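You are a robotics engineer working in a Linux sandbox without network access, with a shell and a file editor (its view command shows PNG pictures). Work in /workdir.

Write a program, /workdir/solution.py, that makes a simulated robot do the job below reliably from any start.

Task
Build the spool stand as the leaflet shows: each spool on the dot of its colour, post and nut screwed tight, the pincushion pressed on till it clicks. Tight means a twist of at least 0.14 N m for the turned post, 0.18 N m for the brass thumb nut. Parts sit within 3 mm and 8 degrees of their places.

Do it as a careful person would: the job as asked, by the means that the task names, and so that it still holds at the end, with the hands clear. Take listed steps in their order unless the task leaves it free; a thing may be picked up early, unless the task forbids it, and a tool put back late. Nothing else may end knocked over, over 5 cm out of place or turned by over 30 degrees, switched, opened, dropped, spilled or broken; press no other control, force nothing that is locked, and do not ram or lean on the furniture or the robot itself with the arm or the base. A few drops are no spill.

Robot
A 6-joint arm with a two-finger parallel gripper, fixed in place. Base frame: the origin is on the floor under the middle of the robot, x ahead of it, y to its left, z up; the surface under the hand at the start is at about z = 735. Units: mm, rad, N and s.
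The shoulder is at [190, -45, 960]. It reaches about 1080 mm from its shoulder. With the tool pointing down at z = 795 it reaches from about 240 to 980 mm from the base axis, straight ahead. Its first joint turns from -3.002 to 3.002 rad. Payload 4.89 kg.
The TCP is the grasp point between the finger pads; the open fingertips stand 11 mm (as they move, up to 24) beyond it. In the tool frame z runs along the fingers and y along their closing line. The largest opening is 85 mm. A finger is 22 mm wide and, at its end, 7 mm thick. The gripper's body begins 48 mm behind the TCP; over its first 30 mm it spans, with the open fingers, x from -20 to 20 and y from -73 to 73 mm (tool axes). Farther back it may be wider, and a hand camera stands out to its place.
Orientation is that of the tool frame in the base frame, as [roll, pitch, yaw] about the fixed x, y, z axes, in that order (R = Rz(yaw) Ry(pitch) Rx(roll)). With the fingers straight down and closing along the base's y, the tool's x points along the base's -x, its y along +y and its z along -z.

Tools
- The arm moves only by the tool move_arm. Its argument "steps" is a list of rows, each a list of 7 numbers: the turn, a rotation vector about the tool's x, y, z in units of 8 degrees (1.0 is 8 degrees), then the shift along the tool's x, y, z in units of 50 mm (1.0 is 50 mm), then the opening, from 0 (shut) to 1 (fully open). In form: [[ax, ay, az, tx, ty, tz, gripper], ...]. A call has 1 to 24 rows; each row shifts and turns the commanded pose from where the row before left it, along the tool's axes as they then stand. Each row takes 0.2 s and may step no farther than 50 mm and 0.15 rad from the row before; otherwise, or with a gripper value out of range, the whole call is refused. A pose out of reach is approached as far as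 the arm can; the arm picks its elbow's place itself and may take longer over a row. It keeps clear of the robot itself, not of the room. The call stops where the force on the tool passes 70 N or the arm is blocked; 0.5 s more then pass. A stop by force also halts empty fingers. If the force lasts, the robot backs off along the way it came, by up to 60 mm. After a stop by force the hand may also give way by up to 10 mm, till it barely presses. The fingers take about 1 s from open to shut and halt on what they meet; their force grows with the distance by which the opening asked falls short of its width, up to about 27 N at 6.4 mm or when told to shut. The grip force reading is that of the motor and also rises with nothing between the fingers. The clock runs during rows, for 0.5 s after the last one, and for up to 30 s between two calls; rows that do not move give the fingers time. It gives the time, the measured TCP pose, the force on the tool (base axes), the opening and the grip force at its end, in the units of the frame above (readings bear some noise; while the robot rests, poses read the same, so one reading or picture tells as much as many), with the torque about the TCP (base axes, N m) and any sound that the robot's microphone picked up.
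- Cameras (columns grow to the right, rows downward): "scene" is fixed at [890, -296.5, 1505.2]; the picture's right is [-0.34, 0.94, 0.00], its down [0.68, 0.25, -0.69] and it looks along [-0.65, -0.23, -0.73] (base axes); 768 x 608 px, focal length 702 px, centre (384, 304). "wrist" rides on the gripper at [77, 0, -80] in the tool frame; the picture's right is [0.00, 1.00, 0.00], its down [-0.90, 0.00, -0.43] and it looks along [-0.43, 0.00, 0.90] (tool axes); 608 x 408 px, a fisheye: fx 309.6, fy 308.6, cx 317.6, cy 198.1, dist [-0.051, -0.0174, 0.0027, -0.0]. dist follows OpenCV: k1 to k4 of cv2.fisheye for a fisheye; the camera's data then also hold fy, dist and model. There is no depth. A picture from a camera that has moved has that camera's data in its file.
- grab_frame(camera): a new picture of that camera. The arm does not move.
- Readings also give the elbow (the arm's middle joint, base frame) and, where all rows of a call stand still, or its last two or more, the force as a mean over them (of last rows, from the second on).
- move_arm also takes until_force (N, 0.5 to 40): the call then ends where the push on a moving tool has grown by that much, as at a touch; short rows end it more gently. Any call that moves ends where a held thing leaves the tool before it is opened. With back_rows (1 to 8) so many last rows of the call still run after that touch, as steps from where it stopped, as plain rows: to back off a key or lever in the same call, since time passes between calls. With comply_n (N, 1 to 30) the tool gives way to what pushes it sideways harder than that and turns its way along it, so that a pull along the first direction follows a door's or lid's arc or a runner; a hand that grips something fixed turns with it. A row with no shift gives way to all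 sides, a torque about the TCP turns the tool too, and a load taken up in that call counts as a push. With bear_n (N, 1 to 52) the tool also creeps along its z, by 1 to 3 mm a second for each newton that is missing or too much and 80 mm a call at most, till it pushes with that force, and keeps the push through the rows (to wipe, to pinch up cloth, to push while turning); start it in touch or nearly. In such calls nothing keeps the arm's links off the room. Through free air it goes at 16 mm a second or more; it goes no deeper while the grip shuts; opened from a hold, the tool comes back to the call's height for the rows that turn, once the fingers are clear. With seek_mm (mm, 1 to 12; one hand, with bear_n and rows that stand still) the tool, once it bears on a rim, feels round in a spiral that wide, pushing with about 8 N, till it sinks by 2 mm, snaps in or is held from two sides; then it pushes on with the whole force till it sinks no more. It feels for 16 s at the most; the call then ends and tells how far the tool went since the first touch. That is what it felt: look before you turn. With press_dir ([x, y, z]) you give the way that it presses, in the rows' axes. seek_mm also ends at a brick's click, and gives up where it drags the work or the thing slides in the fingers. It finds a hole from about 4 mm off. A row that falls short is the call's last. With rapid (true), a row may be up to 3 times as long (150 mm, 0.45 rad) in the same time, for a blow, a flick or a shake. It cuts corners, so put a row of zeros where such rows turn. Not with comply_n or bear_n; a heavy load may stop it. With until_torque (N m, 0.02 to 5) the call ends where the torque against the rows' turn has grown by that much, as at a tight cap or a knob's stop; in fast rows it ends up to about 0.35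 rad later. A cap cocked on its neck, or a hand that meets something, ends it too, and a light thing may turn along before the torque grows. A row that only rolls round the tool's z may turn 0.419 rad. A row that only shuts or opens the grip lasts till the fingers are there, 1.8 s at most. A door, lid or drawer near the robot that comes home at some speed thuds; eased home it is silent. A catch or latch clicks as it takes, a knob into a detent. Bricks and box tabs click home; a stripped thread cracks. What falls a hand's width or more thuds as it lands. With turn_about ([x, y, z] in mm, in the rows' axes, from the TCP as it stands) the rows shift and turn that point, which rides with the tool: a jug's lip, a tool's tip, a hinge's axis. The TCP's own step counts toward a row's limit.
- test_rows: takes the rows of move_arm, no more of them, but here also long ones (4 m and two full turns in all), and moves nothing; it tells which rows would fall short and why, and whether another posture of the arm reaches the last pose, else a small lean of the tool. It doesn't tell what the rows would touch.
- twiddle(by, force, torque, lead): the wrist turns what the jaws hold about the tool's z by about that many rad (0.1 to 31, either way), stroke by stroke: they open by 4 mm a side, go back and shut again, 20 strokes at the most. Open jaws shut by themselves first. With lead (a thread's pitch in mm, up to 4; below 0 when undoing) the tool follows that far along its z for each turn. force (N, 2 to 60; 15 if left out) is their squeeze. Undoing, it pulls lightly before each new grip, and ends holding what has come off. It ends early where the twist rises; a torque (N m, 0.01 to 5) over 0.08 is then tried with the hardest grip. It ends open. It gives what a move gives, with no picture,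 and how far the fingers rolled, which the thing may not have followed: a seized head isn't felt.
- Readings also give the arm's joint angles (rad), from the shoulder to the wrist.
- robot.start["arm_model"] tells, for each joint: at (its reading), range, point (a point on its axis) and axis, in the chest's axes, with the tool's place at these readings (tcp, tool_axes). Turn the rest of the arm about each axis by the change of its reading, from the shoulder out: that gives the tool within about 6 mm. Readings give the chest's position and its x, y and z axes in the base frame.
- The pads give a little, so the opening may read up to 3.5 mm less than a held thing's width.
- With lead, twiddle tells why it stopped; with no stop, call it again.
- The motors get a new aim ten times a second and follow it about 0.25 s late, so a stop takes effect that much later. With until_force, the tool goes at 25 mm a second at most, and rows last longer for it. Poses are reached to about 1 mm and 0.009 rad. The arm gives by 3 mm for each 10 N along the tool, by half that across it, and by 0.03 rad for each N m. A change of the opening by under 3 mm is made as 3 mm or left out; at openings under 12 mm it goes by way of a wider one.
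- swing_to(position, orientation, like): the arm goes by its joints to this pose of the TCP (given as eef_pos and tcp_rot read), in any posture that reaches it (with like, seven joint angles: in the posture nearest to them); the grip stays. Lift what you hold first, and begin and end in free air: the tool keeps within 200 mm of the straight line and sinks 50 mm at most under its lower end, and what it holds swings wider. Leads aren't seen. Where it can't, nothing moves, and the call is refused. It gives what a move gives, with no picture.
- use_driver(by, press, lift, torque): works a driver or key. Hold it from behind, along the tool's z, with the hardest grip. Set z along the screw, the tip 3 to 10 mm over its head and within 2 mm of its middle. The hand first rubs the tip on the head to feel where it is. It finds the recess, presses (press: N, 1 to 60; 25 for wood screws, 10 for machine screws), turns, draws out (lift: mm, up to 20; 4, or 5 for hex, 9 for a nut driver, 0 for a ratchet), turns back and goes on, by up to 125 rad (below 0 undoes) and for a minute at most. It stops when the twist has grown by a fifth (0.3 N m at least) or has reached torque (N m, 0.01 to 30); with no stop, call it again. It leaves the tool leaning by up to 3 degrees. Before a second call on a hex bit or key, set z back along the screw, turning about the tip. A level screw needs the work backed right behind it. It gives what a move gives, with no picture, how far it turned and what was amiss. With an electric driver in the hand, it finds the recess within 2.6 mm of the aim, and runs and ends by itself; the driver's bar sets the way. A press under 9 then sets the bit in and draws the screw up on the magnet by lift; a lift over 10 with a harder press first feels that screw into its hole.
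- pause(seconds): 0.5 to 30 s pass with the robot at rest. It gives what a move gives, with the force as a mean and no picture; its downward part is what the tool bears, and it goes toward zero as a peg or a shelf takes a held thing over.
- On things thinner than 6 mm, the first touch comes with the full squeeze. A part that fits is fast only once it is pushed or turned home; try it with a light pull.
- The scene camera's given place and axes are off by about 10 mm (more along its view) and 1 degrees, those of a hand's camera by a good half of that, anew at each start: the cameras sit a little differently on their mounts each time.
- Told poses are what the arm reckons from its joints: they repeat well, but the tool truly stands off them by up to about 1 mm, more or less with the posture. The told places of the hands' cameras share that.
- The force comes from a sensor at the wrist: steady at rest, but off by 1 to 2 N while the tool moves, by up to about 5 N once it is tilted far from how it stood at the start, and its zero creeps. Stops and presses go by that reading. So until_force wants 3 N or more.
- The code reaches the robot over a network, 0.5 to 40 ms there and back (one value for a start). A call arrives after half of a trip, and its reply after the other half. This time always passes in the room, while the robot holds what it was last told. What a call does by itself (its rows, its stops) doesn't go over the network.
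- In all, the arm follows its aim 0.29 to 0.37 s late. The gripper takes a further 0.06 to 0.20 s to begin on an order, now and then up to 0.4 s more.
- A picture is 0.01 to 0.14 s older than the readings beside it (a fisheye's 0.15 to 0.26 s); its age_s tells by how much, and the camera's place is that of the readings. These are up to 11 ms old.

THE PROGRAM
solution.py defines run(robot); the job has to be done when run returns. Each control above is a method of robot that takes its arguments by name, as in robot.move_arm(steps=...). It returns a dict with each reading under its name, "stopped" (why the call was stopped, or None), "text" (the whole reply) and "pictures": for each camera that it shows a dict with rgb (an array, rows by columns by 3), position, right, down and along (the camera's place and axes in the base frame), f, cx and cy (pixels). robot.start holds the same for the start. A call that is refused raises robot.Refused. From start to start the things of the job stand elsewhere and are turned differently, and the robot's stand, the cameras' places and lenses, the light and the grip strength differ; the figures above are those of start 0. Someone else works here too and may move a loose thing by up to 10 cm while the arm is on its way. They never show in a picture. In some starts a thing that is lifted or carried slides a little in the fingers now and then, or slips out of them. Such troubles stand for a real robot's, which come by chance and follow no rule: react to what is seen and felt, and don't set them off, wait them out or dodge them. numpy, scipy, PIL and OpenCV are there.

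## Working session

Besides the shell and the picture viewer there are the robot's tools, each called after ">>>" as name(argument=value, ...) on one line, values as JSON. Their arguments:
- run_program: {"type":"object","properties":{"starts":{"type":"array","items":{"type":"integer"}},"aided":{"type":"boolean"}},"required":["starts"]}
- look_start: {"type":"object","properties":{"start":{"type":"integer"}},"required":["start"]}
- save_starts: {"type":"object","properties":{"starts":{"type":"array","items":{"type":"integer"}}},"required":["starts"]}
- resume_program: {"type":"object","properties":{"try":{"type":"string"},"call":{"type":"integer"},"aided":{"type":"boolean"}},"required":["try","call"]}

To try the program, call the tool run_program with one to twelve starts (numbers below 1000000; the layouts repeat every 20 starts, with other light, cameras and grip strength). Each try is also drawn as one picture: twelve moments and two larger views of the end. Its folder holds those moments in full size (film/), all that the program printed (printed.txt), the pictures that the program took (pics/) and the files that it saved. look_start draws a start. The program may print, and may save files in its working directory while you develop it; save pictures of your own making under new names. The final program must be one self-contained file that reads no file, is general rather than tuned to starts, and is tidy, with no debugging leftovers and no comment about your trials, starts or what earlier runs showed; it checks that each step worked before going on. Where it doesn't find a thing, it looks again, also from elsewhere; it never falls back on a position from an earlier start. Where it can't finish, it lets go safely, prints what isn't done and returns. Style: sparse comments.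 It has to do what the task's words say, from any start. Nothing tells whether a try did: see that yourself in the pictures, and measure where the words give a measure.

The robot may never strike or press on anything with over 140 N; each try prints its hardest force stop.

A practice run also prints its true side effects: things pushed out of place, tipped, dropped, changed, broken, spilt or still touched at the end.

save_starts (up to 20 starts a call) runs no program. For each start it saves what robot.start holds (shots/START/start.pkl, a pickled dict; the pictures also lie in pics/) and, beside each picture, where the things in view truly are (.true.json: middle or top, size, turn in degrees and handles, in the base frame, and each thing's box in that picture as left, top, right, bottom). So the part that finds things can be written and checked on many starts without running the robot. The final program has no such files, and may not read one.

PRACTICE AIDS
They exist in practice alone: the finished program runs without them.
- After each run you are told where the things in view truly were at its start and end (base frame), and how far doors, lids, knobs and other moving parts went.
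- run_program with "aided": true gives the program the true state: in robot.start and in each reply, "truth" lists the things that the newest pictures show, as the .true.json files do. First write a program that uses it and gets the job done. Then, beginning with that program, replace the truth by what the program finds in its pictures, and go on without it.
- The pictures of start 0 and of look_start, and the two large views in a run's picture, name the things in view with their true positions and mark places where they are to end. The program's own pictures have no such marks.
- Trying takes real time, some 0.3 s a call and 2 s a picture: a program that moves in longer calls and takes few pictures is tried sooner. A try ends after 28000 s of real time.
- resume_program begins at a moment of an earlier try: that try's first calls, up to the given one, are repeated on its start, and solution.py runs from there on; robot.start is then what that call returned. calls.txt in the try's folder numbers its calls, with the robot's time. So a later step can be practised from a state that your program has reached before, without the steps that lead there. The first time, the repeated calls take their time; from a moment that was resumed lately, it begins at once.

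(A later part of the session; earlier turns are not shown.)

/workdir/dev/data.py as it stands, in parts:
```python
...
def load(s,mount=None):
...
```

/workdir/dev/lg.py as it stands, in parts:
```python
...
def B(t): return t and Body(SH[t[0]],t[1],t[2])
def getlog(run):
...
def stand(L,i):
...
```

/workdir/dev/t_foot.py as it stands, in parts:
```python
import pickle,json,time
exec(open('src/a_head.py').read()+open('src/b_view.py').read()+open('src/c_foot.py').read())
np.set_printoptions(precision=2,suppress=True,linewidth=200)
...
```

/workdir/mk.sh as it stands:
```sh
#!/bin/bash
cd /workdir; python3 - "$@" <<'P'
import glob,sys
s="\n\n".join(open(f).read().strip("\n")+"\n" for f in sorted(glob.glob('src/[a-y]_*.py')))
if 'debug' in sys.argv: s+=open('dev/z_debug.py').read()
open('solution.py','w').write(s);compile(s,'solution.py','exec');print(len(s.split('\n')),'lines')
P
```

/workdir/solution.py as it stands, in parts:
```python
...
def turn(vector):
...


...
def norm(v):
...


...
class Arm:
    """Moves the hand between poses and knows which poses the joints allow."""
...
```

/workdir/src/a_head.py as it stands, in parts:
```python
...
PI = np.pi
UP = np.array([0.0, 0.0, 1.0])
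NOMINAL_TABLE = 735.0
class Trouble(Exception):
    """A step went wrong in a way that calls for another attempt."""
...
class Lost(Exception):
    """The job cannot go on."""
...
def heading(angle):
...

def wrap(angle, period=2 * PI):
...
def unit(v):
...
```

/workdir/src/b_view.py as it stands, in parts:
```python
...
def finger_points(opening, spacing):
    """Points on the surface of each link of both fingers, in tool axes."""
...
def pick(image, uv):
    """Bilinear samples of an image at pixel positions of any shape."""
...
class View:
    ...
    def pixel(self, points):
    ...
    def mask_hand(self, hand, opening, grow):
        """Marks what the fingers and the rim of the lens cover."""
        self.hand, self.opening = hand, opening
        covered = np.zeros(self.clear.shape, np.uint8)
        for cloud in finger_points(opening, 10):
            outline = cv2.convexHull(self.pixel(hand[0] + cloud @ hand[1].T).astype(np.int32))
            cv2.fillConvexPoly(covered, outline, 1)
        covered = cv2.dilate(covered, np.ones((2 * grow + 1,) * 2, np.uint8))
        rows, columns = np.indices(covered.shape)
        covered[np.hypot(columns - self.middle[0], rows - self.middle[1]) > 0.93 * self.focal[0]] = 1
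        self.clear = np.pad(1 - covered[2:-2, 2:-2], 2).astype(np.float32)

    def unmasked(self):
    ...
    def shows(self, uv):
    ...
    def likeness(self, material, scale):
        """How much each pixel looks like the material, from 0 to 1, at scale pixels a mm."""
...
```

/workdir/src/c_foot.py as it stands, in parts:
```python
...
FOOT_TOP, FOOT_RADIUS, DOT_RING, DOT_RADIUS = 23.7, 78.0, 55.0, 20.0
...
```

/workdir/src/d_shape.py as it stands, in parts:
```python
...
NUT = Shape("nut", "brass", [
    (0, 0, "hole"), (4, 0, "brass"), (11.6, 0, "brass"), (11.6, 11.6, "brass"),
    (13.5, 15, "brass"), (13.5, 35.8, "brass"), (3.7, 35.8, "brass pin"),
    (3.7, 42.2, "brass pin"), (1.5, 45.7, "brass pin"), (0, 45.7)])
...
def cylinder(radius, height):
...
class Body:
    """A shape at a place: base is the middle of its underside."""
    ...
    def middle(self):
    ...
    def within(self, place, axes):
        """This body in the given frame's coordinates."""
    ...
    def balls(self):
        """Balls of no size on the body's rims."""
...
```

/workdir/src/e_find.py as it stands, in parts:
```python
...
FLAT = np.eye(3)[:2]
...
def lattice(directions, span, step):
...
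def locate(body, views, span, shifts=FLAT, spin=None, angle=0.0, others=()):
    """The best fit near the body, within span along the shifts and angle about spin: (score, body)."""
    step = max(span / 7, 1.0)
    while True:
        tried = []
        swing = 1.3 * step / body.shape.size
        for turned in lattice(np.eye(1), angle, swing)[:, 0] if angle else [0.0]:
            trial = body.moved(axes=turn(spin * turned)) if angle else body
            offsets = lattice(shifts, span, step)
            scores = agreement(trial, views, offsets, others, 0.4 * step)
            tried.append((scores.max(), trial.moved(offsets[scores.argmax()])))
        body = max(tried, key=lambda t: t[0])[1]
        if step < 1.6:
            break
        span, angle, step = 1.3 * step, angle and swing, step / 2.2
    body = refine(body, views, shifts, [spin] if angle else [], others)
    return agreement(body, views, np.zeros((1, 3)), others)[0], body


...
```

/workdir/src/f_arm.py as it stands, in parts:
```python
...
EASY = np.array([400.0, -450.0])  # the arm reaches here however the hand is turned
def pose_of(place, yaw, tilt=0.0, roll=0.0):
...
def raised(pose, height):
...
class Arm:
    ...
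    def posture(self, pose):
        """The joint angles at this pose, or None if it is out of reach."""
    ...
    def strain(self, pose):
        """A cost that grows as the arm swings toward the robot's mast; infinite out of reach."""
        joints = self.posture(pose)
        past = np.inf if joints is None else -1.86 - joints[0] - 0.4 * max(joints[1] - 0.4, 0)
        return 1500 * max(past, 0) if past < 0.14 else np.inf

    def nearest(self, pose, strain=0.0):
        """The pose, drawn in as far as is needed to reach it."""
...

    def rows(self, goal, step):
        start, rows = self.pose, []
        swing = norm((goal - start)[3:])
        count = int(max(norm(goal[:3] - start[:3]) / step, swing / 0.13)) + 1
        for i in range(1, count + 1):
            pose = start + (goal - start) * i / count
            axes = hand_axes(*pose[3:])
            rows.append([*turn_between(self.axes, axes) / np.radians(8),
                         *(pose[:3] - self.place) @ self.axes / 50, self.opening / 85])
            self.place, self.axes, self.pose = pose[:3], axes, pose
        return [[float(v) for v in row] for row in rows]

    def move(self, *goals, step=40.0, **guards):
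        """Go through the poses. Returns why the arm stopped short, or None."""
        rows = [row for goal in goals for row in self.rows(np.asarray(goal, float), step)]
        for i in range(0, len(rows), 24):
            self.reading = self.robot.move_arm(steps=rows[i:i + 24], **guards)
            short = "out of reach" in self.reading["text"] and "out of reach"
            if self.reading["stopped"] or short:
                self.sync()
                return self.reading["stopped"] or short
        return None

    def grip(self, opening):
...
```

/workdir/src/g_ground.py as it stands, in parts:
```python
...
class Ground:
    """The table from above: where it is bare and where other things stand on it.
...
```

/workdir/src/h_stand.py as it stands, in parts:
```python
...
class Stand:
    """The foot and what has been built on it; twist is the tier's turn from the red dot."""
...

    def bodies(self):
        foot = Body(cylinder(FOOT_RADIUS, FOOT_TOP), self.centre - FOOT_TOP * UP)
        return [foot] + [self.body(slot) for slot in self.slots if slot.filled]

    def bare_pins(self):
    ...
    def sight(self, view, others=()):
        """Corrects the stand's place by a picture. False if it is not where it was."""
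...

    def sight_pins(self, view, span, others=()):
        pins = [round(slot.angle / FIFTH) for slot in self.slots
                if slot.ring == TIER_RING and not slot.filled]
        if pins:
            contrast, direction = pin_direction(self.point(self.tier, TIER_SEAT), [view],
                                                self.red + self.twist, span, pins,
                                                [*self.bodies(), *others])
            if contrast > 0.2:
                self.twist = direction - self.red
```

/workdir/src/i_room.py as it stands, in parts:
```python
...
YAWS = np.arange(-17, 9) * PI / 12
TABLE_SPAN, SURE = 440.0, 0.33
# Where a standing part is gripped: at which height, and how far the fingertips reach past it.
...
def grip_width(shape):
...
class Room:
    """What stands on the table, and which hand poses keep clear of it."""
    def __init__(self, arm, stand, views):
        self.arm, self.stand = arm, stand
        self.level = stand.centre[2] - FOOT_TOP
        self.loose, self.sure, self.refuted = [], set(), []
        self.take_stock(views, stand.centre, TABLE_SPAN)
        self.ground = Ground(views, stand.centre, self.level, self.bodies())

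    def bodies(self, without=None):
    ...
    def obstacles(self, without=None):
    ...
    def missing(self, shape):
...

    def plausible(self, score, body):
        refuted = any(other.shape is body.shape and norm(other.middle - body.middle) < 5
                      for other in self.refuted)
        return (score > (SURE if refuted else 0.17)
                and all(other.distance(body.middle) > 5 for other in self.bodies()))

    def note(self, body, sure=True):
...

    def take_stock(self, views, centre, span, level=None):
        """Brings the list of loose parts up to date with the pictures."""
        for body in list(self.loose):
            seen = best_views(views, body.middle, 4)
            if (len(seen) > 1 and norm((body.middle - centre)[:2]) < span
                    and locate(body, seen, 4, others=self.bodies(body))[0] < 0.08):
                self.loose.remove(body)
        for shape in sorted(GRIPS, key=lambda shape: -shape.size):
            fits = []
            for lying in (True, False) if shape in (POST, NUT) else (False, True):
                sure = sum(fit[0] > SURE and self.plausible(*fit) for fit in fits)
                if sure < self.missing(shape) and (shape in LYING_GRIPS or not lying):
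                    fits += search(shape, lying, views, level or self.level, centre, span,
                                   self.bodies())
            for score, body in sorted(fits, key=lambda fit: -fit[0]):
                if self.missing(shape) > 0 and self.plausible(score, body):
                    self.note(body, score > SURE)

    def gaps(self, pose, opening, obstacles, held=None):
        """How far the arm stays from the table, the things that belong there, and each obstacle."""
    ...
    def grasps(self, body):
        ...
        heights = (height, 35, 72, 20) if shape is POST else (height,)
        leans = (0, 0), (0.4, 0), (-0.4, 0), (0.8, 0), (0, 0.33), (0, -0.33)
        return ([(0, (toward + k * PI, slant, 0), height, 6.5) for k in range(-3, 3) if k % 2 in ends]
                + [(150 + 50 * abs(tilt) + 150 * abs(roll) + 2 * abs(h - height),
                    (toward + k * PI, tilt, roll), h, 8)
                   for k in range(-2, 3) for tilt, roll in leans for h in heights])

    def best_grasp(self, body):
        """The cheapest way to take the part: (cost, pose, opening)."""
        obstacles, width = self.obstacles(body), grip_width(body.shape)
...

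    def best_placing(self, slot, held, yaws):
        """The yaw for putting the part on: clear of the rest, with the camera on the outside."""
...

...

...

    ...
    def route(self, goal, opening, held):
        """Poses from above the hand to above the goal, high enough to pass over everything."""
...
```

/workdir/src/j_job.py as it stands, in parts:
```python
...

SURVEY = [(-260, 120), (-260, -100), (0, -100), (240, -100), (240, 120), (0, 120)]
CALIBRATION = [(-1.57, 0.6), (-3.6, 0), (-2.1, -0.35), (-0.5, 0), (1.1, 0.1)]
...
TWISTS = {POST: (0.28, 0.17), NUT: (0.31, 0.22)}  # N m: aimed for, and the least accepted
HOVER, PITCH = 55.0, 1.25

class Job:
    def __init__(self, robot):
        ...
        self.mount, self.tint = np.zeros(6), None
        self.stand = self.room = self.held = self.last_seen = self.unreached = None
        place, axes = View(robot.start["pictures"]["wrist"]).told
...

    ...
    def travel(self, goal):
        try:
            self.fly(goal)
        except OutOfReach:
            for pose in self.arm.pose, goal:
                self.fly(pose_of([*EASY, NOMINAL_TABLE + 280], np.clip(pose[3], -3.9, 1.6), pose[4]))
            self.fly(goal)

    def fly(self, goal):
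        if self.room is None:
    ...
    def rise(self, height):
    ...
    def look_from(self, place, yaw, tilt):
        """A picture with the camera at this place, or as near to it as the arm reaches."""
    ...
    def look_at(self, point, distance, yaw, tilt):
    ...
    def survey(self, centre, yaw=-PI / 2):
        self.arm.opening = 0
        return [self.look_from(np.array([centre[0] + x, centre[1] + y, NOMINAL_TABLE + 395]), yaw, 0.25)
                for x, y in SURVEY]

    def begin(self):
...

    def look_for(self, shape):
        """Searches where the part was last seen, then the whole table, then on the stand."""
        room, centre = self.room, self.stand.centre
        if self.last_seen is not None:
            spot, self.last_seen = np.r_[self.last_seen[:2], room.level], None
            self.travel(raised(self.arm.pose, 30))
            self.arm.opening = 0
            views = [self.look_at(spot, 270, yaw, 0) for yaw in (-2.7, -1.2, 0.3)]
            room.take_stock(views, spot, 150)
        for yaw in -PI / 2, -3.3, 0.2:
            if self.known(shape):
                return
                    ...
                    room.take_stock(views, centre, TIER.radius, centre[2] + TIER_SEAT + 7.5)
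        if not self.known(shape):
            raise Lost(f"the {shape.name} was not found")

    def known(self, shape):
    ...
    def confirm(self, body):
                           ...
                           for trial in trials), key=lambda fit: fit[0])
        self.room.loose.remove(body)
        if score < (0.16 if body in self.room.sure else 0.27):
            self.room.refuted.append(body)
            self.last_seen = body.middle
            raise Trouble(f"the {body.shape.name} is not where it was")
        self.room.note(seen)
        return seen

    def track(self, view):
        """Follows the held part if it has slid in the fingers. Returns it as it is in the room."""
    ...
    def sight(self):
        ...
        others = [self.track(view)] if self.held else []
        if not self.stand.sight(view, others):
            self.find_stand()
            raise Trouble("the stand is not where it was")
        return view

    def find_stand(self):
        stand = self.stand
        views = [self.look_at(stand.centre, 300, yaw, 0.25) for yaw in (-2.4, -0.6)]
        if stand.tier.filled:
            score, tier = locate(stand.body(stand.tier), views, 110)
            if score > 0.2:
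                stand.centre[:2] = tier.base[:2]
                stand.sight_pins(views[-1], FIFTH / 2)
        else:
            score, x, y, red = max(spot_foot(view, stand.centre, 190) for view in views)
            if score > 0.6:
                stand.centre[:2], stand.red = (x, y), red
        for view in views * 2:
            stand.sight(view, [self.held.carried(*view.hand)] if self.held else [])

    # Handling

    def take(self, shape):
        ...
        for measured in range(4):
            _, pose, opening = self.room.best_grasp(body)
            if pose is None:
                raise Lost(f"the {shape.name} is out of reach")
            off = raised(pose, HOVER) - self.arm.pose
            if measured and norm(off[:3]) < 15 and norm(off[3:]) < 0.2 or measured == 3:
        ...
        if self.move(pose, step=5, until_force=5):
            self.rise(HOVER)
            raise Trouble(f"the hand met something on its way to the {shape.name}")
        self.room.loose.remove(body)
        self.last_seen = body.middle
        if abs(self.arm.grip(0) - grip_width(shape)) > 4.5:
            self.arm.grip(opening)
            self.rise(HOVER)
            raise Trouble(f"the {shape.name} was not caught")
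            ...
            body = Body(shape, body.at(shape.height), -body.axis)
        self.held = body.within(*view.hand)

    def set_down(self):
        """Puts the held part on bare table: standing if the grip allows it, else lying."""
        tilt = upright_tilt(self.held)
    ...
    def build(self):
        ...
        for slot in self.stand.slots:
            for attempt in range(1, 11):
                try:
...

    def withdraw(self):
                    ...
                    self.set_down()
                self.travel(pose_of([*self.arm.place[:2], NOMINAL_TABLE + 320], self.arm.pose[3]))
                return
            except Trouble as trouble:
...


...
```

```bash
cd /workdir/dev && cat > t1.py <<'E'
import pickle,numpy as np,re,cv2,collections
o=pickle.load(open('/workdir/runs/029_start13/map.pkl','rb'))
print(collections.Counter(re.sub(r'-?[\d.]+','#',t)[:200] for p,j,t in o).most_common(8))
im=np.full((700,900,3),255,np.uint8)
X=lambda a:int((a+2.4)/1.2*900);Y=lambda b:int(700-(b+0.6)/1.9*700)
for a in np.arange(-2.4,-1.2,.1): cv2.line(im,(X(a),0),(X(a),700),(220,)*3);cv2.putText(im,'%.1f'%a,(X(a),690),0,.4,0)
for b in np.arange(-.6,1.3,.2): cv2.line(im,(0,Y(b)),(900,Y(b)),(220,)*3);cv2.putText(im,'%.1f'%b,(0,Y(b)),0,.4,0)
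for p,j,t in o:
    c=(0,0,255) if 'body' in t else (255,0,0) if 'short' in t else (0,160,0)
    cv2.circle(im,(X(j[0]),Y(j[1])),4,c,-1)
cv2.imwrite('a.png',im)
E
python3 t1.py
```

```text
[('every row is in reach', 499), ("would fall short: row # (row #: the arm would meet the robot's body; short by # mm and # rad; no clear posture reaches the last pose from here; it does with the tool turned by [#, #, #] rad about the ", 166), ("would fall short: row # (row #: the arm would meet the robot's body; short by # mm and # rad; no clear posture reaches the last pose from here)", 27), ("would fall short: row # (row #: the arm would meet the robot's body; short by # mm and # rad; another posture of the arm reaches the last pose)", 8)]
```

View /workdir/dev/a.png

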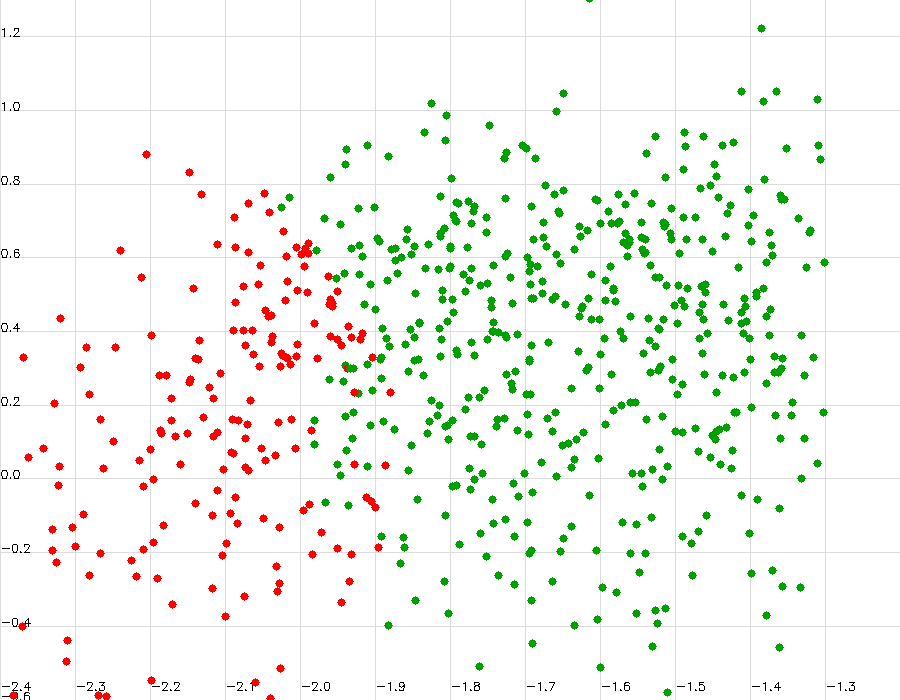

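```bash
cd /workdir && ./mk.sh >/dev/null; cat >> solution.py <<'E'

def run(robot):
    np.set_printoptions(precision=2,suppress=True)
    arm=Arm(robot) if 'arm_model' in robot.start else None
    r=robot.pause(seconds=0.5)
    print(r['eef_pos'],r['force'],r['gripper_width'])
    w=r['gripper_width']/85
    R=lambda r:turn([0,0,r[2]])@turn([0,r[1],0])@turn([r[0],0,0])
    d=np.array([0,0,-1.])@R(r['tcp_rot'])
    for i in range(17):
        r=robot.move_arm(steps=[[0,0,0,*map(float,d*3/50),w]]);f=r['force']
        r=robot.pause(seconds=0.5)
        print(r['eef_pos'],f,r['force'],r['torque'])
        if norm(np.array(r['force']))>15:break
    robot.grab_frame(camera='scene')
    for rep in range(3):
        r=robot.move_arm(steps=[[0,0,0,*map(float,-d*(815-r['eef_pos'][2])/100),w]]*2)
        print('up',r['eef_pos'],r['force'])
        r=robot.move_arm(steps=[[0,0,0,*map(float,d*4.8/50),w]]*10,until_force=5)
        print('down',r['eef_pos'],r['force'],r['stopped'])
E
```

```text
(no output)
```

>>> resume_program(try="028_start13", call=381)

```text
start 13: the program ran to its end; ended at 661 s after 42 calls; force stops 0; side effects: luminary post is still touched; picture: runs/030_start13/film.png
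truly, at the start (base frame, mm): red wooden spool middle [594.0, -543.0, 755.0], turned 70.0 degrees; orange wooden spool middle [418.0, -693.0, 755.0], turned 47.0 degrees; yellow wooden spool middle [442.0, -426.0, 755.0], turned 10.0 degrees; green wooden spool middle [540.0, -484.0, 755.0], turned -39.0 degrees; blue wooden spool middle [651.0, -540.0, 755.0], turned 12.0 degrees; purple wooden spool middle [644.0, -684.0, 755.0], turned -147.0 degrees; upper tier middle [182.0, -559.0, 747.0], turned -81.0 degrees; wound steel bobbin middle [666.0, -459.0, 741.0], turned -150.0 degrees; wound steel bobbin middle [521.0, -713.0, 741.0], turned -176.0 degrees; wound steel bobbin middle [618.0, -610.0, 741.0], turned 138.0 degrees; wound steel bobbin middle [523.0, -619.0, 741.0], turned -125.0 degrees; china thimble middle [296.0, -655.0, 747.0], turned 134.0 degrees; turned post middle [147.0, -706.0, 750.0], turned -47.0 degrees; brass thumb nut middle [30.0, -460.0, 749.0], turned 163.0 degrees; pincushion top middle [217.0, -417.0, 754.0], turned 107.0 degrees; stand foot middle [400.0, -535.0, 763.0], turned 180.0 degrees
truly, at the end (base frame, mm): red wooden spool middle [400.0, -480.0, 779.0], turned 23.0 degrees; orange wooden spool middle [352.0, -508.0, 779.0], turned 129.0 degrees; green wooden spool middle [400.0, -589.0, 779.0], turned 36.0 degrees; blue wooden spool middle [448.0, -561.0, 779.0], turned 21.0 degrees; purple wooden spool middle [448.0, -507.0, 779.0], turned -72.0 degrees; upper tier middle [400.0, -534.0, 857.0], turned -36.0 degrees; wound steel bobbin middle [666.0, -459.0, 741.0], turned -150.0 degrees; wound steel bobbin middle [521.0, -713.0, 741.0], turned -176.0 degrees; wound steel bobbin middle [618.0, -610.0, 741.0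], turned 138.0 degrees; wound steel bobbin middle [523.0, -619.0, 741.0], turned -125.0 degrees; china thimble middle [296.0, -655.0, 747.0], turned 134.0 degrees; turned post middle [400.0, -535.0, 820.0], turned 19.0 degrees; brass thumb nut middle [30.0, -460.0, 749.0], turned 163.0 degrees; pincushion top middle [217.0, -417.0, 754.0], turned 107.0 degrees; grooved post middle [25.0, -519.0, 806.0], turned -179.0 degrees; grooved post middle [32.0, -569.0, 806.0], turned 1.0 degrees
[41.4, -463.8, 815.9] [0.9, 1.0, -0.4] 35.0
[41.8, -464.2, 813.2] [1.5, 1.0, -0.2] [1.6, 1.3, -0.2] [-0.1, 0.2, 0.19]
[41.8, -464.2, 810.0] [2.1, 1.2, 0.0] [2.1, 1.3, -0.3] [-0.1, 0.24, 0.22]
[42.3, -464.2, 807.3] [2.1, 1.1, -0.3] [2.1, 1.2, -0.4] [-0.07, 0.22, 0.19]
[42.0, -463.9, 804.5] [3.7, 1.2, 1.1] [3.6, 1.1, 1.0] [-0.14, 0.28, 0.27]
[42.3, -464.6, 802.4] [4.1, 1.8, 1.8] [4.1, 1.8, 1.8] [-0.22, 0.29, 0.32]
[42.4, -464.0, 799.0] [3.8, 1.4, 1.4] [3.9, 1.2, 1.2] [-0.15, 0.31, 0.27]
[42.3, -463.8, 796.4] [5.5, 1.9, 3.2] [5.3, 1.5, 2.9] [-0.21, 0.33, 0.32]
[42.5, -464.5, 792.8] [5.5, 2.1, 3.1] [5.7, 2.0, 3.4] [-0.3, 0.31, 0.39]
[42.8, -464.5, 790.1] [5.7, 2.0, 3.8] [5.8, 2.2, 3.4] [-0.31, 0.33, 0.41]
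[42.7, -464.7, 787.4] [5.9, 2.1, 3.2] [5.6, 2.1, 3.3] [-0.28, 0.29, 0.39]
[43.0, -464.3, 784.3] [5.8, 2.4, 3.7] [6.1, 2.2, 3.8] [-0.32, 0.32, 0.4]
[43.1, -464.2, 781.5] [5.7, 2.2, 3.6] [5.8, 2.1, 3.6] [-0.31, 0.31, 0.39]
[43.5, -464.2, 778.7] [6.0, 2.1, 3.4] [6.0, 2.0, 3.5] [-0.29, 0.34, 0.38]
[43.5, -464.3, 775.6] [7.6, 3.8, 4.5] [7.4, 3.1, 4.2] [-0.36, 0.39, 0.49]
[43.3, -463.7, 772.5] [5.1, 3.0, 1.8] [5.0, 2.8, 2.0] [-0.26, 0.29, 0.35]
[42.8, -463.1, 769.0] [4.2, 3.3, 2.2] [4.4, 2.7, 1.7] [-0.23, 0.32, 0.33]
[43.0, -463.4, 765.9] [4.3, 3.2, 2.2] [4.5, 2.8, 2.4] [-0.24, 0.27, 0.33]
up [41.9, -463.8, 814.2] [0.7, 1.2, -1.1]
down [42.4, -463.6, 773.2] [1.1, 1.3, -0.7] stopped in row 10: the force on the tool changed by as much as was asked; the commanded pose now lies on the row's line, as far along as the tool got
up [42.0, -463.8, 815.5] [1.2, 1.1, -1.2]
down [42.8, -464.1, 767.8] [2.6, 1.0, 0.1] None
up [42.5, -463.6, 814.7] [1.0, 1.1, -1.0]
down [43.0, -464.2, 766.5] [2.2, 1.2, 1.2] None
```

```bash
cd /workdir/dev && cat > t1.py <<'E'
import pickle,numpy as np,re,cv2,collections
o=pickle.load(open('/workdir/runs/029_start13/map.pkl','rb'))
r=sorted([(round(j[1],2),round(j[0],2),round(j[2],2),'X' if 'body' in t else '.') for p,j,t in o if -2.0<j[0]<-1.86 and j[1]<.5])
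for i in range(0,len(r),4): print('   '.join('%5.2f %5.2f %4.2f %s'%x for x in r[i:i+4]))
print([t for p,j,t in o if 'another' in t][0])
E
python3 t1.py; cat t_plan.py | head -30
```

```text
-0.70 -1.93 2.26 .   -0.68 -1.89 2.33 .   -0.40 -1.88 2.40 .   -0.33 -1.94 2.17 X
-0.28 -1.93 2.19 X   -0.23 -1.87 2.52 .   -0.21 -1.98 2.54 X   -0.21 -1.93 2.27 X
-0.19 -1.95 2.26 X   -0.19 -1.90 2.32 X   -0.19 -1.86 1.90 .   -0.16 -1.89 1.89 .
-0.16 -1.86 2.48 .   -0.14 -1.97 2.00 X   -0.09 -1.99 2.03 X   -0.08 -1.90 2.31 X
-0.07 -1.99 2.50 X   -0.07 -1.97 1.91 .   -0.07 -1.94 2.08 .   -0.06 -1.90 2.55 X
-0.05 -1.91 2.44 X    0.01 -1.95 1.89 .    0.03 -1.91 2.14 .    0.04 -1.95 1.96 .
 0.04 -1.93 2.60 X    0.04 -1.89 2.37 X    0.08 -1.94 2.29 .    0.09 -1.98 2.23 .
 0.11 -1.93 1.80 .    0.13 -1.98 2.37 X    0.13 -1.87 2.22 .    0.15 -1.91 2.14 .
 0.16 -1.98 2.05 .    0.16 -1.89 1.74 .    0.17 -1.94 1.80 .    0.18 -1.93 1.72 .
 0.23 -1.93 2.44 X    0.23 -1.92 2.04 .    0.23 -1.88 2.50 X    0.24 -1.90 1.75 .
 0.26 -1.94 2.17 .    0.27 -1.96 2.35 .    0.27 -1.89 2.19 .    0.30 -1.94 1.81 X
 0.30 -1.93 2.31 .    0.30 -1.93 2.38 .    0.31 -1.94 2.23 .    0.31 -1.91 2.05 .
 0.32 -1.89 2.00 .    0.33 -1.98 1.45 X    0.33 -1.90 1.72 X    0.33 -1.89 1.65 .
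 0.36 -1.94 2.30 X    0.36 -1.88 1.62 .    0.38 -1.95 2.03 X    0.38 -1.93 1.97 X
 0.38 -1.92 2.21 X    0.38 -1.89 1.79 .    0.39 -1.96 1.52 X    0.39 -1.92 2.07 X
 0.41 -1.94 1.34 X    0.41 -1.89 1.89 .    0.42 -1.98 2.21 X    0.46 -1.90 2.05 .
 0.47 -1.96 1.11 X    0.47 -1.96 1.90 X    0.47 -1.91 1.57 .    0.48 -1.96 1.65 X
 0.49 -1.96 1.96 X
would fall short: row 1 (row 1: the arm would meet the robot's body; short by 77.0 mm and 0.122 rad; another posture of the arm reaches the last pose)
from data import *
class R: pass
def mkroom(s):
    r=R();r.start=pickle.load(open(f'shots/{s}/start.pkl','rb'));arm=Arm(r)
    V,T=load(s);foot=np.load(f'dev/cal{s}.npy')[:4];room=Room.__new__(Room);room.arm=arm;room.stand=Stand(foot);room.level=foot[2]-FOOT_TOP
    room.loose=bodies(s);room.refuted=[];room.ground=Ground(V[:11],foot,room.level,room.bodies());return room
if __name__=='__main__':
  for s in map(int,sys.argv[1:]):
    room=mkroom(s);t0=time.time();out=[]
    for slot in room.stand.slots:
        b=[b for b in room.loose if b.shape is slot.shape][0]
        c,p,o=room.best_grasp(b)
        if p is None: out.append(f'{slot.shape.name} NONE')
        else:
            g=room.gaps(p,o,room.obstacles(b))
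            room.loose.remove(b);held=b.within(p[:3],hand_axes(*p[3:]))
            c2,y=room.best_placing(slot,held,YAWS) if abs(upright_tilt(held))<.9 else (-1,0)
            if c>45 or c2>(100 if slot.ring==TIER_RING else 40): out.append(f'{slot.shape.name[:6]} c{c:.0f} t{p[4]:.1f} r{p[5]:.1f} g{g[1]:.0f}/{g[2:].min() if len(g)>2 else 99:.0f} p{c2:.0f}')
        slot.height=slot.seat
    print(s,f'{time.time()-t0:.0f}s','; '.join(out))
```

```bash
cd /workdir && cp -r src dev/src_028 && python3 - <<'E'
import re
def sub(f,a,b):
    p='src/'+f;s=open(p).read();assert s.count(a)==1,(f,a,s.count(a));open(p,'w').write(s.replace(a,b))
# arm
sub('f_arm.py','''-1.86 - joints[0] - 0.4 * max(joints[1] - 0.4, 0)
        return 1500 * max(past, 0) if past < 0.14 else np.inf''','''-1.845 - joints[0] - 0.4 * max(joints[1] - 0.4, 0)
        return 1000 * max(past, 0) if past < 0.14 else np.inf''')
sub('f_arm.py','''    def rows(self, goal, step):
        start, rows = self.pose, []
        swing = norm((goal - start)[3:])
        count = int(max(norm(goal[:3] - start[:3]) / step, swing / 0.13)) + 1
''','''    def rows(self, goal, step, swing=0.13):
        start, rows = self.pose, []
        count = int(max(norm((goal - start)[:3]) / step, norm((goal - start)[3:]) / swing)) + 1
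''')
sub('f_arm.py','''    def move(self, *goals, step=40.0, **guards):''','''    def manages(self, goals):
        """Whether the arm can go through these poses; close to the mast the robot is asked."""
        if all(self.strain(goal) == 0 for goal in goals):
            return True
        probe = copy.copy(self)
        goals = [pose_of([*EASY, NOMINAL_TABLE + 250], goals[0][3]), *goals]
        rows = [row for goal in goals for row in probe.rows(goal, 500, 1.5)]
        return "fall short" not in self.robot.test_rows(steps=rows)["text"]

    def move(self, *goals, step=40.0, **guards):''')
# locate
sub('e_find.py','step = max(span / 7, 1.0)','step = np.clip(span / 7, 1, 5.5)')
# view
sub('b_view.py','''        covered = np.zeros(self.clear.shape, np.uint8)
        for cloud in finger_points(opening, 10):
            outline = cv2.convexHull(self.pixel(hand[0] + cloud @ hand[1].T).astype(np.int32))
            cv2.fillConvexPoly(covered, outline, 1)
        covered = cv2.dilate(covered, np.ones((2 * grow + 1,) * 2, np.uint8))
        rows, columns = np.indices(covered.shape)
        covered[np.hypot(columns - self.middle[0], rows - self.middle[1]) > 0.93 * self.focal[0]] = 1
        self.clear = np.pad(1 - covered[2:-2, 2:-2], 2).astype(np.float32)
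''','''        rows, columns = np.indices(self.clear.shape)
        off = np.hypot(columns - self.middle[0], rows - self.middle[1])
        self.clear = np.pad(np.float32(off < 0.93 * self.focal[0])[2:-2, 2:-2], 2)
        self.mask(finger_points(opening, 10), grow)

    def mask(self, clouds, grow):
        """Marks what these clouds of points, given in tool axes, cover."""
        covered = np.zeros(self.clear.shape, np.uint8)
        for cloud in clouds:
            uv = self.pixel(self.hand[0] + cloud @ self.hand[1].T)
            cv2.fillConvexPoly(covered, cv2.convexHull(uv.astype(np.int32)), 1)
        self.clear[cv2.dilate(covered, np.ones((2 * grow + 1,) * 2, np.uint8)) > 0] = 0
''')
# stand
sub('h_stand.py','''    def bodies(self):
        foot = Body(cylinder(FOOT_RADIUS, FOOT_TOP), self.centre - FOOT_TOP * UP)
        return [foot] + [self.body(slot) for slot in self.slots if slot.filled]
''','''    def foot(self):
        return Body(cylinder(FOOT_RADIUS, FOOT_TOP), self.centre - FOOT_TOP * UP)

    def bodies(self):
        return [self.foot()] + [self.body(slot) for slot in self.slots if slot.filled]
''')
sub('h_stand.py','''    def sight_pins(self, view, span, others=()):''','''    def seek(self, views):
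        """Finds the stand anew by the foot's rim, and its turn by the colours on it."""
        score, foot = locate(self.foot(), views, 120)
        if score < 0.15 or norm(foot.base[:2] - self.centre[:2]) < 5:
            return
        self.centre[:2], reds, votes = foot.base[:2], self.red + np.linspace(-PI, PI, 180), 0
        for view in views:
            for slot in self.slots[1:7]:
                places = self.centre + DOT_RING * heading(reds + slot.angle)
                if slot.filled:
                    toward = unit((view.place - places) * [1, 1, 0])
                    places += slot.shape.radius * toward + 12 * UP
                uv = view.pixel(places[:, None] + lattice(FLAT, 10, 5))
                votes += (pick(view.likeness(slot.shape.main, 1), uv) * view.shows(uv)).sum(1)
        self.red = reds[ndimage.gaussian_filter1d(votes, 3, mode="wrap").argmax()]
        if self.tier.filled:
            self.sight_pins(views[-1], 0.25)

    def sight_pins(self, view, span, others=()):''')
# room
sub('i_room.py','''        self.loose, self.sure, self.refuted = [], set(), []
        self.take_stock(views, stand.centre, TABLE_SPAN)
        self.ground = Ground(views, stand.centre, self.level, self.bodies())
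''','''        self.loose, self.sure, self.refuted, self.ground = [], set(), [], None
        self.take_stock(views, stand.centre, TABLE_SPAN)
        self.ground = Ground(views, stand.centre, self.level, self.bodies())
        self.loose = [body for body in self.loose if self.on_table(body)]
''')
sub('i_room.py','''    def plausible(self, score, body):''','''    def on_table(self, body):
        """False for the likenesses of parts that the leaflet shows."""
        return self.ground is None or self.ground.room(body.middle) > -25

    def plausible(self, score, body):''')
sub('i_room.py','''        return (score > (SURE if refuted else 0.17)
''','''        return (score > (SURE if refuted else 0.17) and self.on_table(body)
''')
sub('i_room.py','''        leans = (0, 0), (0.4, 0), (-0.4, 0), (0.8, 0), (0, 0.33), (0, -0.33)
        return ([(0, (toward + k * PI, slant, 0), height, 6.5) for k in range(-3, 3) if k % 2 in ends]
                + [(150 + 50 * abs(tilt) + 150 * abs(roll) + 2 * abs(h - height),
                    (toward + k * PI, tilt, roll), h, 8)
                   for k in range(-2, 3) for tilt, roll in leans for h in heights])
''','''        return ([(0, (toward + k * PI, slant, 0), height, 6.5)
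                 for k in range(-3, 3) if k % 2 in ends]
                + [(150 + 50 * abs(tilt) + 150 * abs(roll) + 2 * abs(h - height),
                    (toward + k * PI, tilt, roll), h, 8)
                   for k in range(-2, 3) for h in heights
                   for tilt in (0, 0.4, -0.4, 0.7) for roll in (0, 0.2, -0.2, 0.35, -0.35)])
''')
sub('i_room.py','''    def best_placing(self''','''    def feasible_grasp(self, body):
        """The best grasp that the arm manages: (pose, opening)."""
        while True:
            _, pose, opening = self.best_grasp(body)
            if pose is None:
                self.arm.barred.clear()
                self.refute(body)
                raise Trouble(f"the {body.shape.name} is out of reach")
            above = self.route(raised(pose, HOVER), opening, None)[-1]
            if self.arm.manages([above, raised(pose, HOVER), pose]):
                return pose, opening
            self.arm.barred.append(pose)

    def best_placing(self''')
sub('i_room.py','''    def take_stock(self''','''    def refute(self, body):
        self.loose.remove(body)
        self.refuted.append(body)

    def take_stock(self''')
sub('i_room.py','TABLE_SPAN, SURE = 440.0, 0.33','TABLE_SPAN, SURE, HOVER = 440.0, 0.33, 55.0')
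# job
sub('j_job.py','HOVER, PITCH = 55.0, 1.25','PITCH = 1.25')
sub('j_job.py','''SURVEY = [(-260, 120), (-260, -100), (0, -100), (240, -100), (240, 120), (0, 120)]''',
'''SURVEY = [(-260, 120, 0), (-260, -100, 0), (0, -100, 0), (240, -100, 0), (240, 120, 0),
          (0, 120, 0), (190, -150, PI), (-130, -150, PI)]''')
sub('j_job.py','''        try:
            self.fly(goal)
        except OutOfReach:
            for pose in self.arm.pose, goal:
                self.fly(pose_of([*EASY, NOMINAL_TABLE + 280], np.clip(pose[3], -3.9, 1.6), pose[4]))
            self.fly(goal)
''','''        """Goes over everything to the goal. Where the arm gets stuck, it draws in and goes on."""
        for _ in range(3):
            try:
                return self.fly(goal)
            except OutOfReach:
                self.arm.move(self.arm.pose + np.r_[40 * unit(EASY - self.arm.pose[:2]), 0, 0, 0, 0])
        self.fly(goal)
''')
sub('j_job.py','''        return [self.look_from(np.array([centre[0] + x, centre[1] + y, NOMINAL_TABLE + 395]), yaw, 0.25)
                for x, y in SURVEY]
''','''        above = np.r_[centre[:2], NOMINAL_TABLE + 395]
        return [self.look_from(above + [x, y, 0], wrap(yaw + about + 1.2) - 1.2, 0.25)
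                for x, y, about in SURVEY]
''')
sub('j_job.py','''    def look_for(self, shape):
        """Searches where the part was last seen, then the whole table, then on the stand."""
        room, centre = self.room, self.stand.centre
        if self.last_seen is not None:
            spot, self.last_seen = np.r_[self.last_seen[:2], room.level], None
            self.travel(raised(self.arm.pose, 30))
            self.arm.opening = 0
            views = [self.look_at(spot, 270, yaw, 0) for yaw in (-2.7, -1.2, 0.3)]
            room.take_stock(views, spot, 150)
        for yaw in -PI / 2, -3.3, 0.2:
''','''    def look_round(self):
        """Searches about the place where a part went missing."""
        spot, self.missed_at = np.r_[self.missed_at[:2], self.room.level], None
        self.travel(self.arm.nearest(raised(self.arm.pose, 30), self.arm.strain(self.arm.pose)))
        self.arm.opening = 0
        views = [self.look_at(spot, 270, yaw, 0) for yaw in (-2.7, -1.2, 0.3)]
        self.room.take_stock(views, spot, 150)

    def look_for(self, shape):
        """Searches the whole table and then the stand, from other sides each time."""
        room, centre = self.room, self.stand.centre
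        for yaw in -3.3, -PI / 2, 0.2:
''')
sub('j_job.py','''        self.room.loose.remove(body)
        if score < (0.16 if body in self.room.sure else 0.27):
            self.room.refuted.append(body)
            self.last_seen = body.middle
            raise Trouble(f"the {body.shape.name} is not where it was")
        self.room.note(seen)
''','''        if score < (0.16 if body in self.room.sure else 0.27):
            self.room.refute(body)
            if body in self.room.sure:
                self.missed_at = body.middle
            raise Trouble(f"the {body.shape.name} is not where it was")
        self.room.loose.remove(body)
        self.room.note(seen)
''')
s=open('src/j_job.py').read()
a=s.index('        if not self.stand.sight(view, others):');b=s.index('    # Handling')
s=s[:a]+'''        if not self.stand.sight(view, others):
            pose, before = self.arm.pose, self.stand.centre.copy()
            self.find_stand()
            if norm(self.stand.centre - before) > 4:
                raise Trouble("the stand has been moved")
            self.travel(pose)
        return view

    def find_stand(self):
        views = [self.look_from(self.stand.centre + 370 * UP - 60 * heading(yaw), yaw, 0.15)
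                 for yaw in (-2.9, -1.3, 0.3)]
        for view in views if self.held else []:
            view.mask([self.held.balls()[:, :3]], 8)
        self.stand.seek(views)
        for view in views * 2:
            self.stand.sight(view)

'''+s[b:]
s=s.replace('last_seen','missed_at')
open('src/j_job.py','w').write(s)
sub('j_job.py','''        if not self.known(shape):
            self.look_for(shape)
        body = min(''','''        if self.missed_at is not None:
            self.look_round()
        if not self.known(shape):
            self.look_for(shape)
        body = min(''')
sub('j_job.py','''            _, pose, opening = self.room.best_grasp(body)
            if pose is None:
                raise Lost(f"the {shape.name} is out of reach")
''','''            pose, opening = self.room.feasible_grasp(body)
''')
sub('j_job.py','''            self.rise(HOVER)
            raise Trouble(f"the hand met something on its way to the {shape.name}")
        self.room.loose.remove(body)
        self.missed_at = body.middle
        if abs(self.arm.grip(0) - grip_width(shape)) > 4.5:
            self.arm.grip(opening)
''','''            self.move(raised(pose, HOVER), step=20)
            self.arm.barred.append(pose)
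            raise Trouble(f"the hand met something on its way to the {shape.name}")
        self.room.loose.remove(body)
        if abs(self.arm.grip(0) - grip_width(shape)) > 4.5:
            self.missed_at = body.middle
            self.arm.grip(opening)
''')
sub('j_job.py','''        self.held = body.within(*view.hand)

    def set_down''','''        self.held = body.within(*view.hand)
        self.arm.barred.clear()

    def set_down''')
sub('j_job.py','range(1, 11)','range(1, 15)')
sub('j_job.py','''                self.travel(pose_of([*self.arm.place[:2], NOMINAL_TABLE + 320], self.arm.pose[3]))
''','''                clear = pose_of([*self.arm.place[:2], NOMINAL_TABLE + 320], self.arm.pose[3])
                self.travel(self.arm.nearest(clear))
''')
E
sed -i 's/L\[:11\]/L[:N]/; s/L\[11\]/L[N]/g; s/^    V=\[\]/    V=[];N=[i for i,q in enumerate(L) if q["stand"]][0]/' dev/z_resume.py
cat > dev/t1.py <<'E'
from lg import *
def mkroom(run,p,s):
    L=getlog(run)
    class R: pass
    r=R();r.start=pickle.load(open(f'/workdir/shots/{s}/start.pkl','rb'));arm=Arm(r)
    N=[i for i,q in enumerate(L) if q['stand']][0]
    room=Room.__new__(Room);room.arm=arm;room.stand=stand(L,p);c0=L[N]['stand'][0];room.level=c0[2]-FOOT_TOP
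    room.refuted=[];room.ground=Ground([view(L,i) for i in range(N)],c0,room.level,[B(b) for b in L[N]['loose']]+Stand(np.r_[c0,0]).bodies())
    room.loose=[B(b) for b in L[p]['loose']];room.sure=set(room.loose);return L,room
if __name__=='__main__':
  for run,p,s in (('028_start13',68,13),('028_start3',71,3)):
    L,room=mkroom(run,p,s)
    b=[b for b in room.loose if b.shape is NUT][0]
    for k in range(8):
        t0=time.time();c,pose,o=room.best_grasp(b);print('%.0f'%c,pose,o,room.gaps(pose,o,room.obstacles(b))[:2],room.arm.posture(pose)[:3],room.route(raised(pose,55),o,None)[-1][:3],'%.1fs'%(time.time()-t0));room.arm.barred.append(pose)
  L,room=mkroom('028_start9',105,9)
  print(room.ground.room(np.array([[529,-836,740.],[392,-960,740],[296,-408,740]])))
  for i in range(107,111): pass
E
cd dev && python3 t1.py
```

```text
1609 [  32.52 -455.87  766.82   -0.31    0.     -0.35] 36.0 [ 2.   -7.96] [-1.94  0.44  2.5 ] [  32.52 -455.87  921.82] 0.5s
1615 [  32.52 -455.87  766.82   -3.45    0.      0.35] 36.0 [ 2.   -7.96] [-1.94  0.44  2.5 ] [  32.52 -455.87  921.82] 0.5s
2012 [  38.17 -458.14  769.11   -0.31    0.4    -0.35] 36.0 [  2.  -11.4] [-1.68  0.51  2.38] [  38.17 -458.14  924.11] 0.5s
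2019 [  38.17 -458.14  769.11   -3.45   -0.4     0.35] 36.0 [  2.  -11.4] [-1.68  0.51  2.38] [  38.17 -458.14  924.11] 0.5s
2103 [  41.7  -460.15  768.32   -0.31    0.7    -0.35] 36.0 [  2.   -11.92] [-1.54  0.59  2.25] [  41.7  -460.15  923.32] 0.4s
3187 [  41.17 -461.79  765.72   -0.31    0.7    -0.2 ] 36.0 [  2.   -19.24] [-1.56  0.57  2.19] [  41.17 -461.79  928.2 ] 0.4s
3529 [  37.53 -460.11  766.28   -0.31    0.4    -0.2 ] 43.0 [  2.   -21.72] [-1.69  0.47  2.3 ] [  37.53 -460.11  928.71] 0.4s
3535 [  37.53 -460.11  766.28   -3.45   -0.4     0.2 ] 43.0 [  2.   -21.72] [-1.69  0.47  2.3 ] [  37.53 -460.11  921.28] 0.5s
209 [  17.09 -316.89  766.39   -0.95    0.4    -0.2 ] 43.0 [ 2.   76.28] [-1.81  0.28  2.53] [  17.09 -316.89  847.97] 0.2s
215 [  17.09 -316.89  766.39   -4.09   -0.4     0.2 ] 43.0 [ 2.   76.28] [-1.81  0.28  2.53] [  17.09 -316.89  827.65] 0.4s
217 [  15.17 -323.18  765.73   -0.95    0.7     0.2 ] 43.0 [ 2.   44.87] [-1.82  0.43  2.2 ] [  15.17 -323.18  861.6 ] 0.2s
218 [  14.77 -318.57  762.46   -0.95    0.4     0.  ] 43.0 [ 3.24 61.03] [-1.89  0.28  2.45] [  14.77 -318.57  855.02] 0.2s
224 [  14.77 -318.57  762.46   -4.09   -0.4     0.  ] 43.0 [ 3.24 61.03] [-1.89  0.28  2.45] [  14.77 -318.57  823.84] 0.4s
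257 [  13.77 -324.19  768.86   -0.95    0.7     0.35] 43.0 [ 2.   27.49] [-1.86  0.46  2.14] [  13.77 -324.19  874.34] 0.4s
257 [  18.77 -315.68  769.5    -0.95    0.4    -0.35] 43.0 [ 2.   89.22] [-1.74  0.32  2.58] [  18.77 -315.68  850.3 ] 0.4s
262 [  17.1  -321.79  761.58   -0.95    0.7     0.  ] 43.0 [ 3.03 57.23] [-1.77  0.42  2.27] [  17.1  -321.79  854.36] 0.4s
[ -30.78 -137.61   37.81]
```

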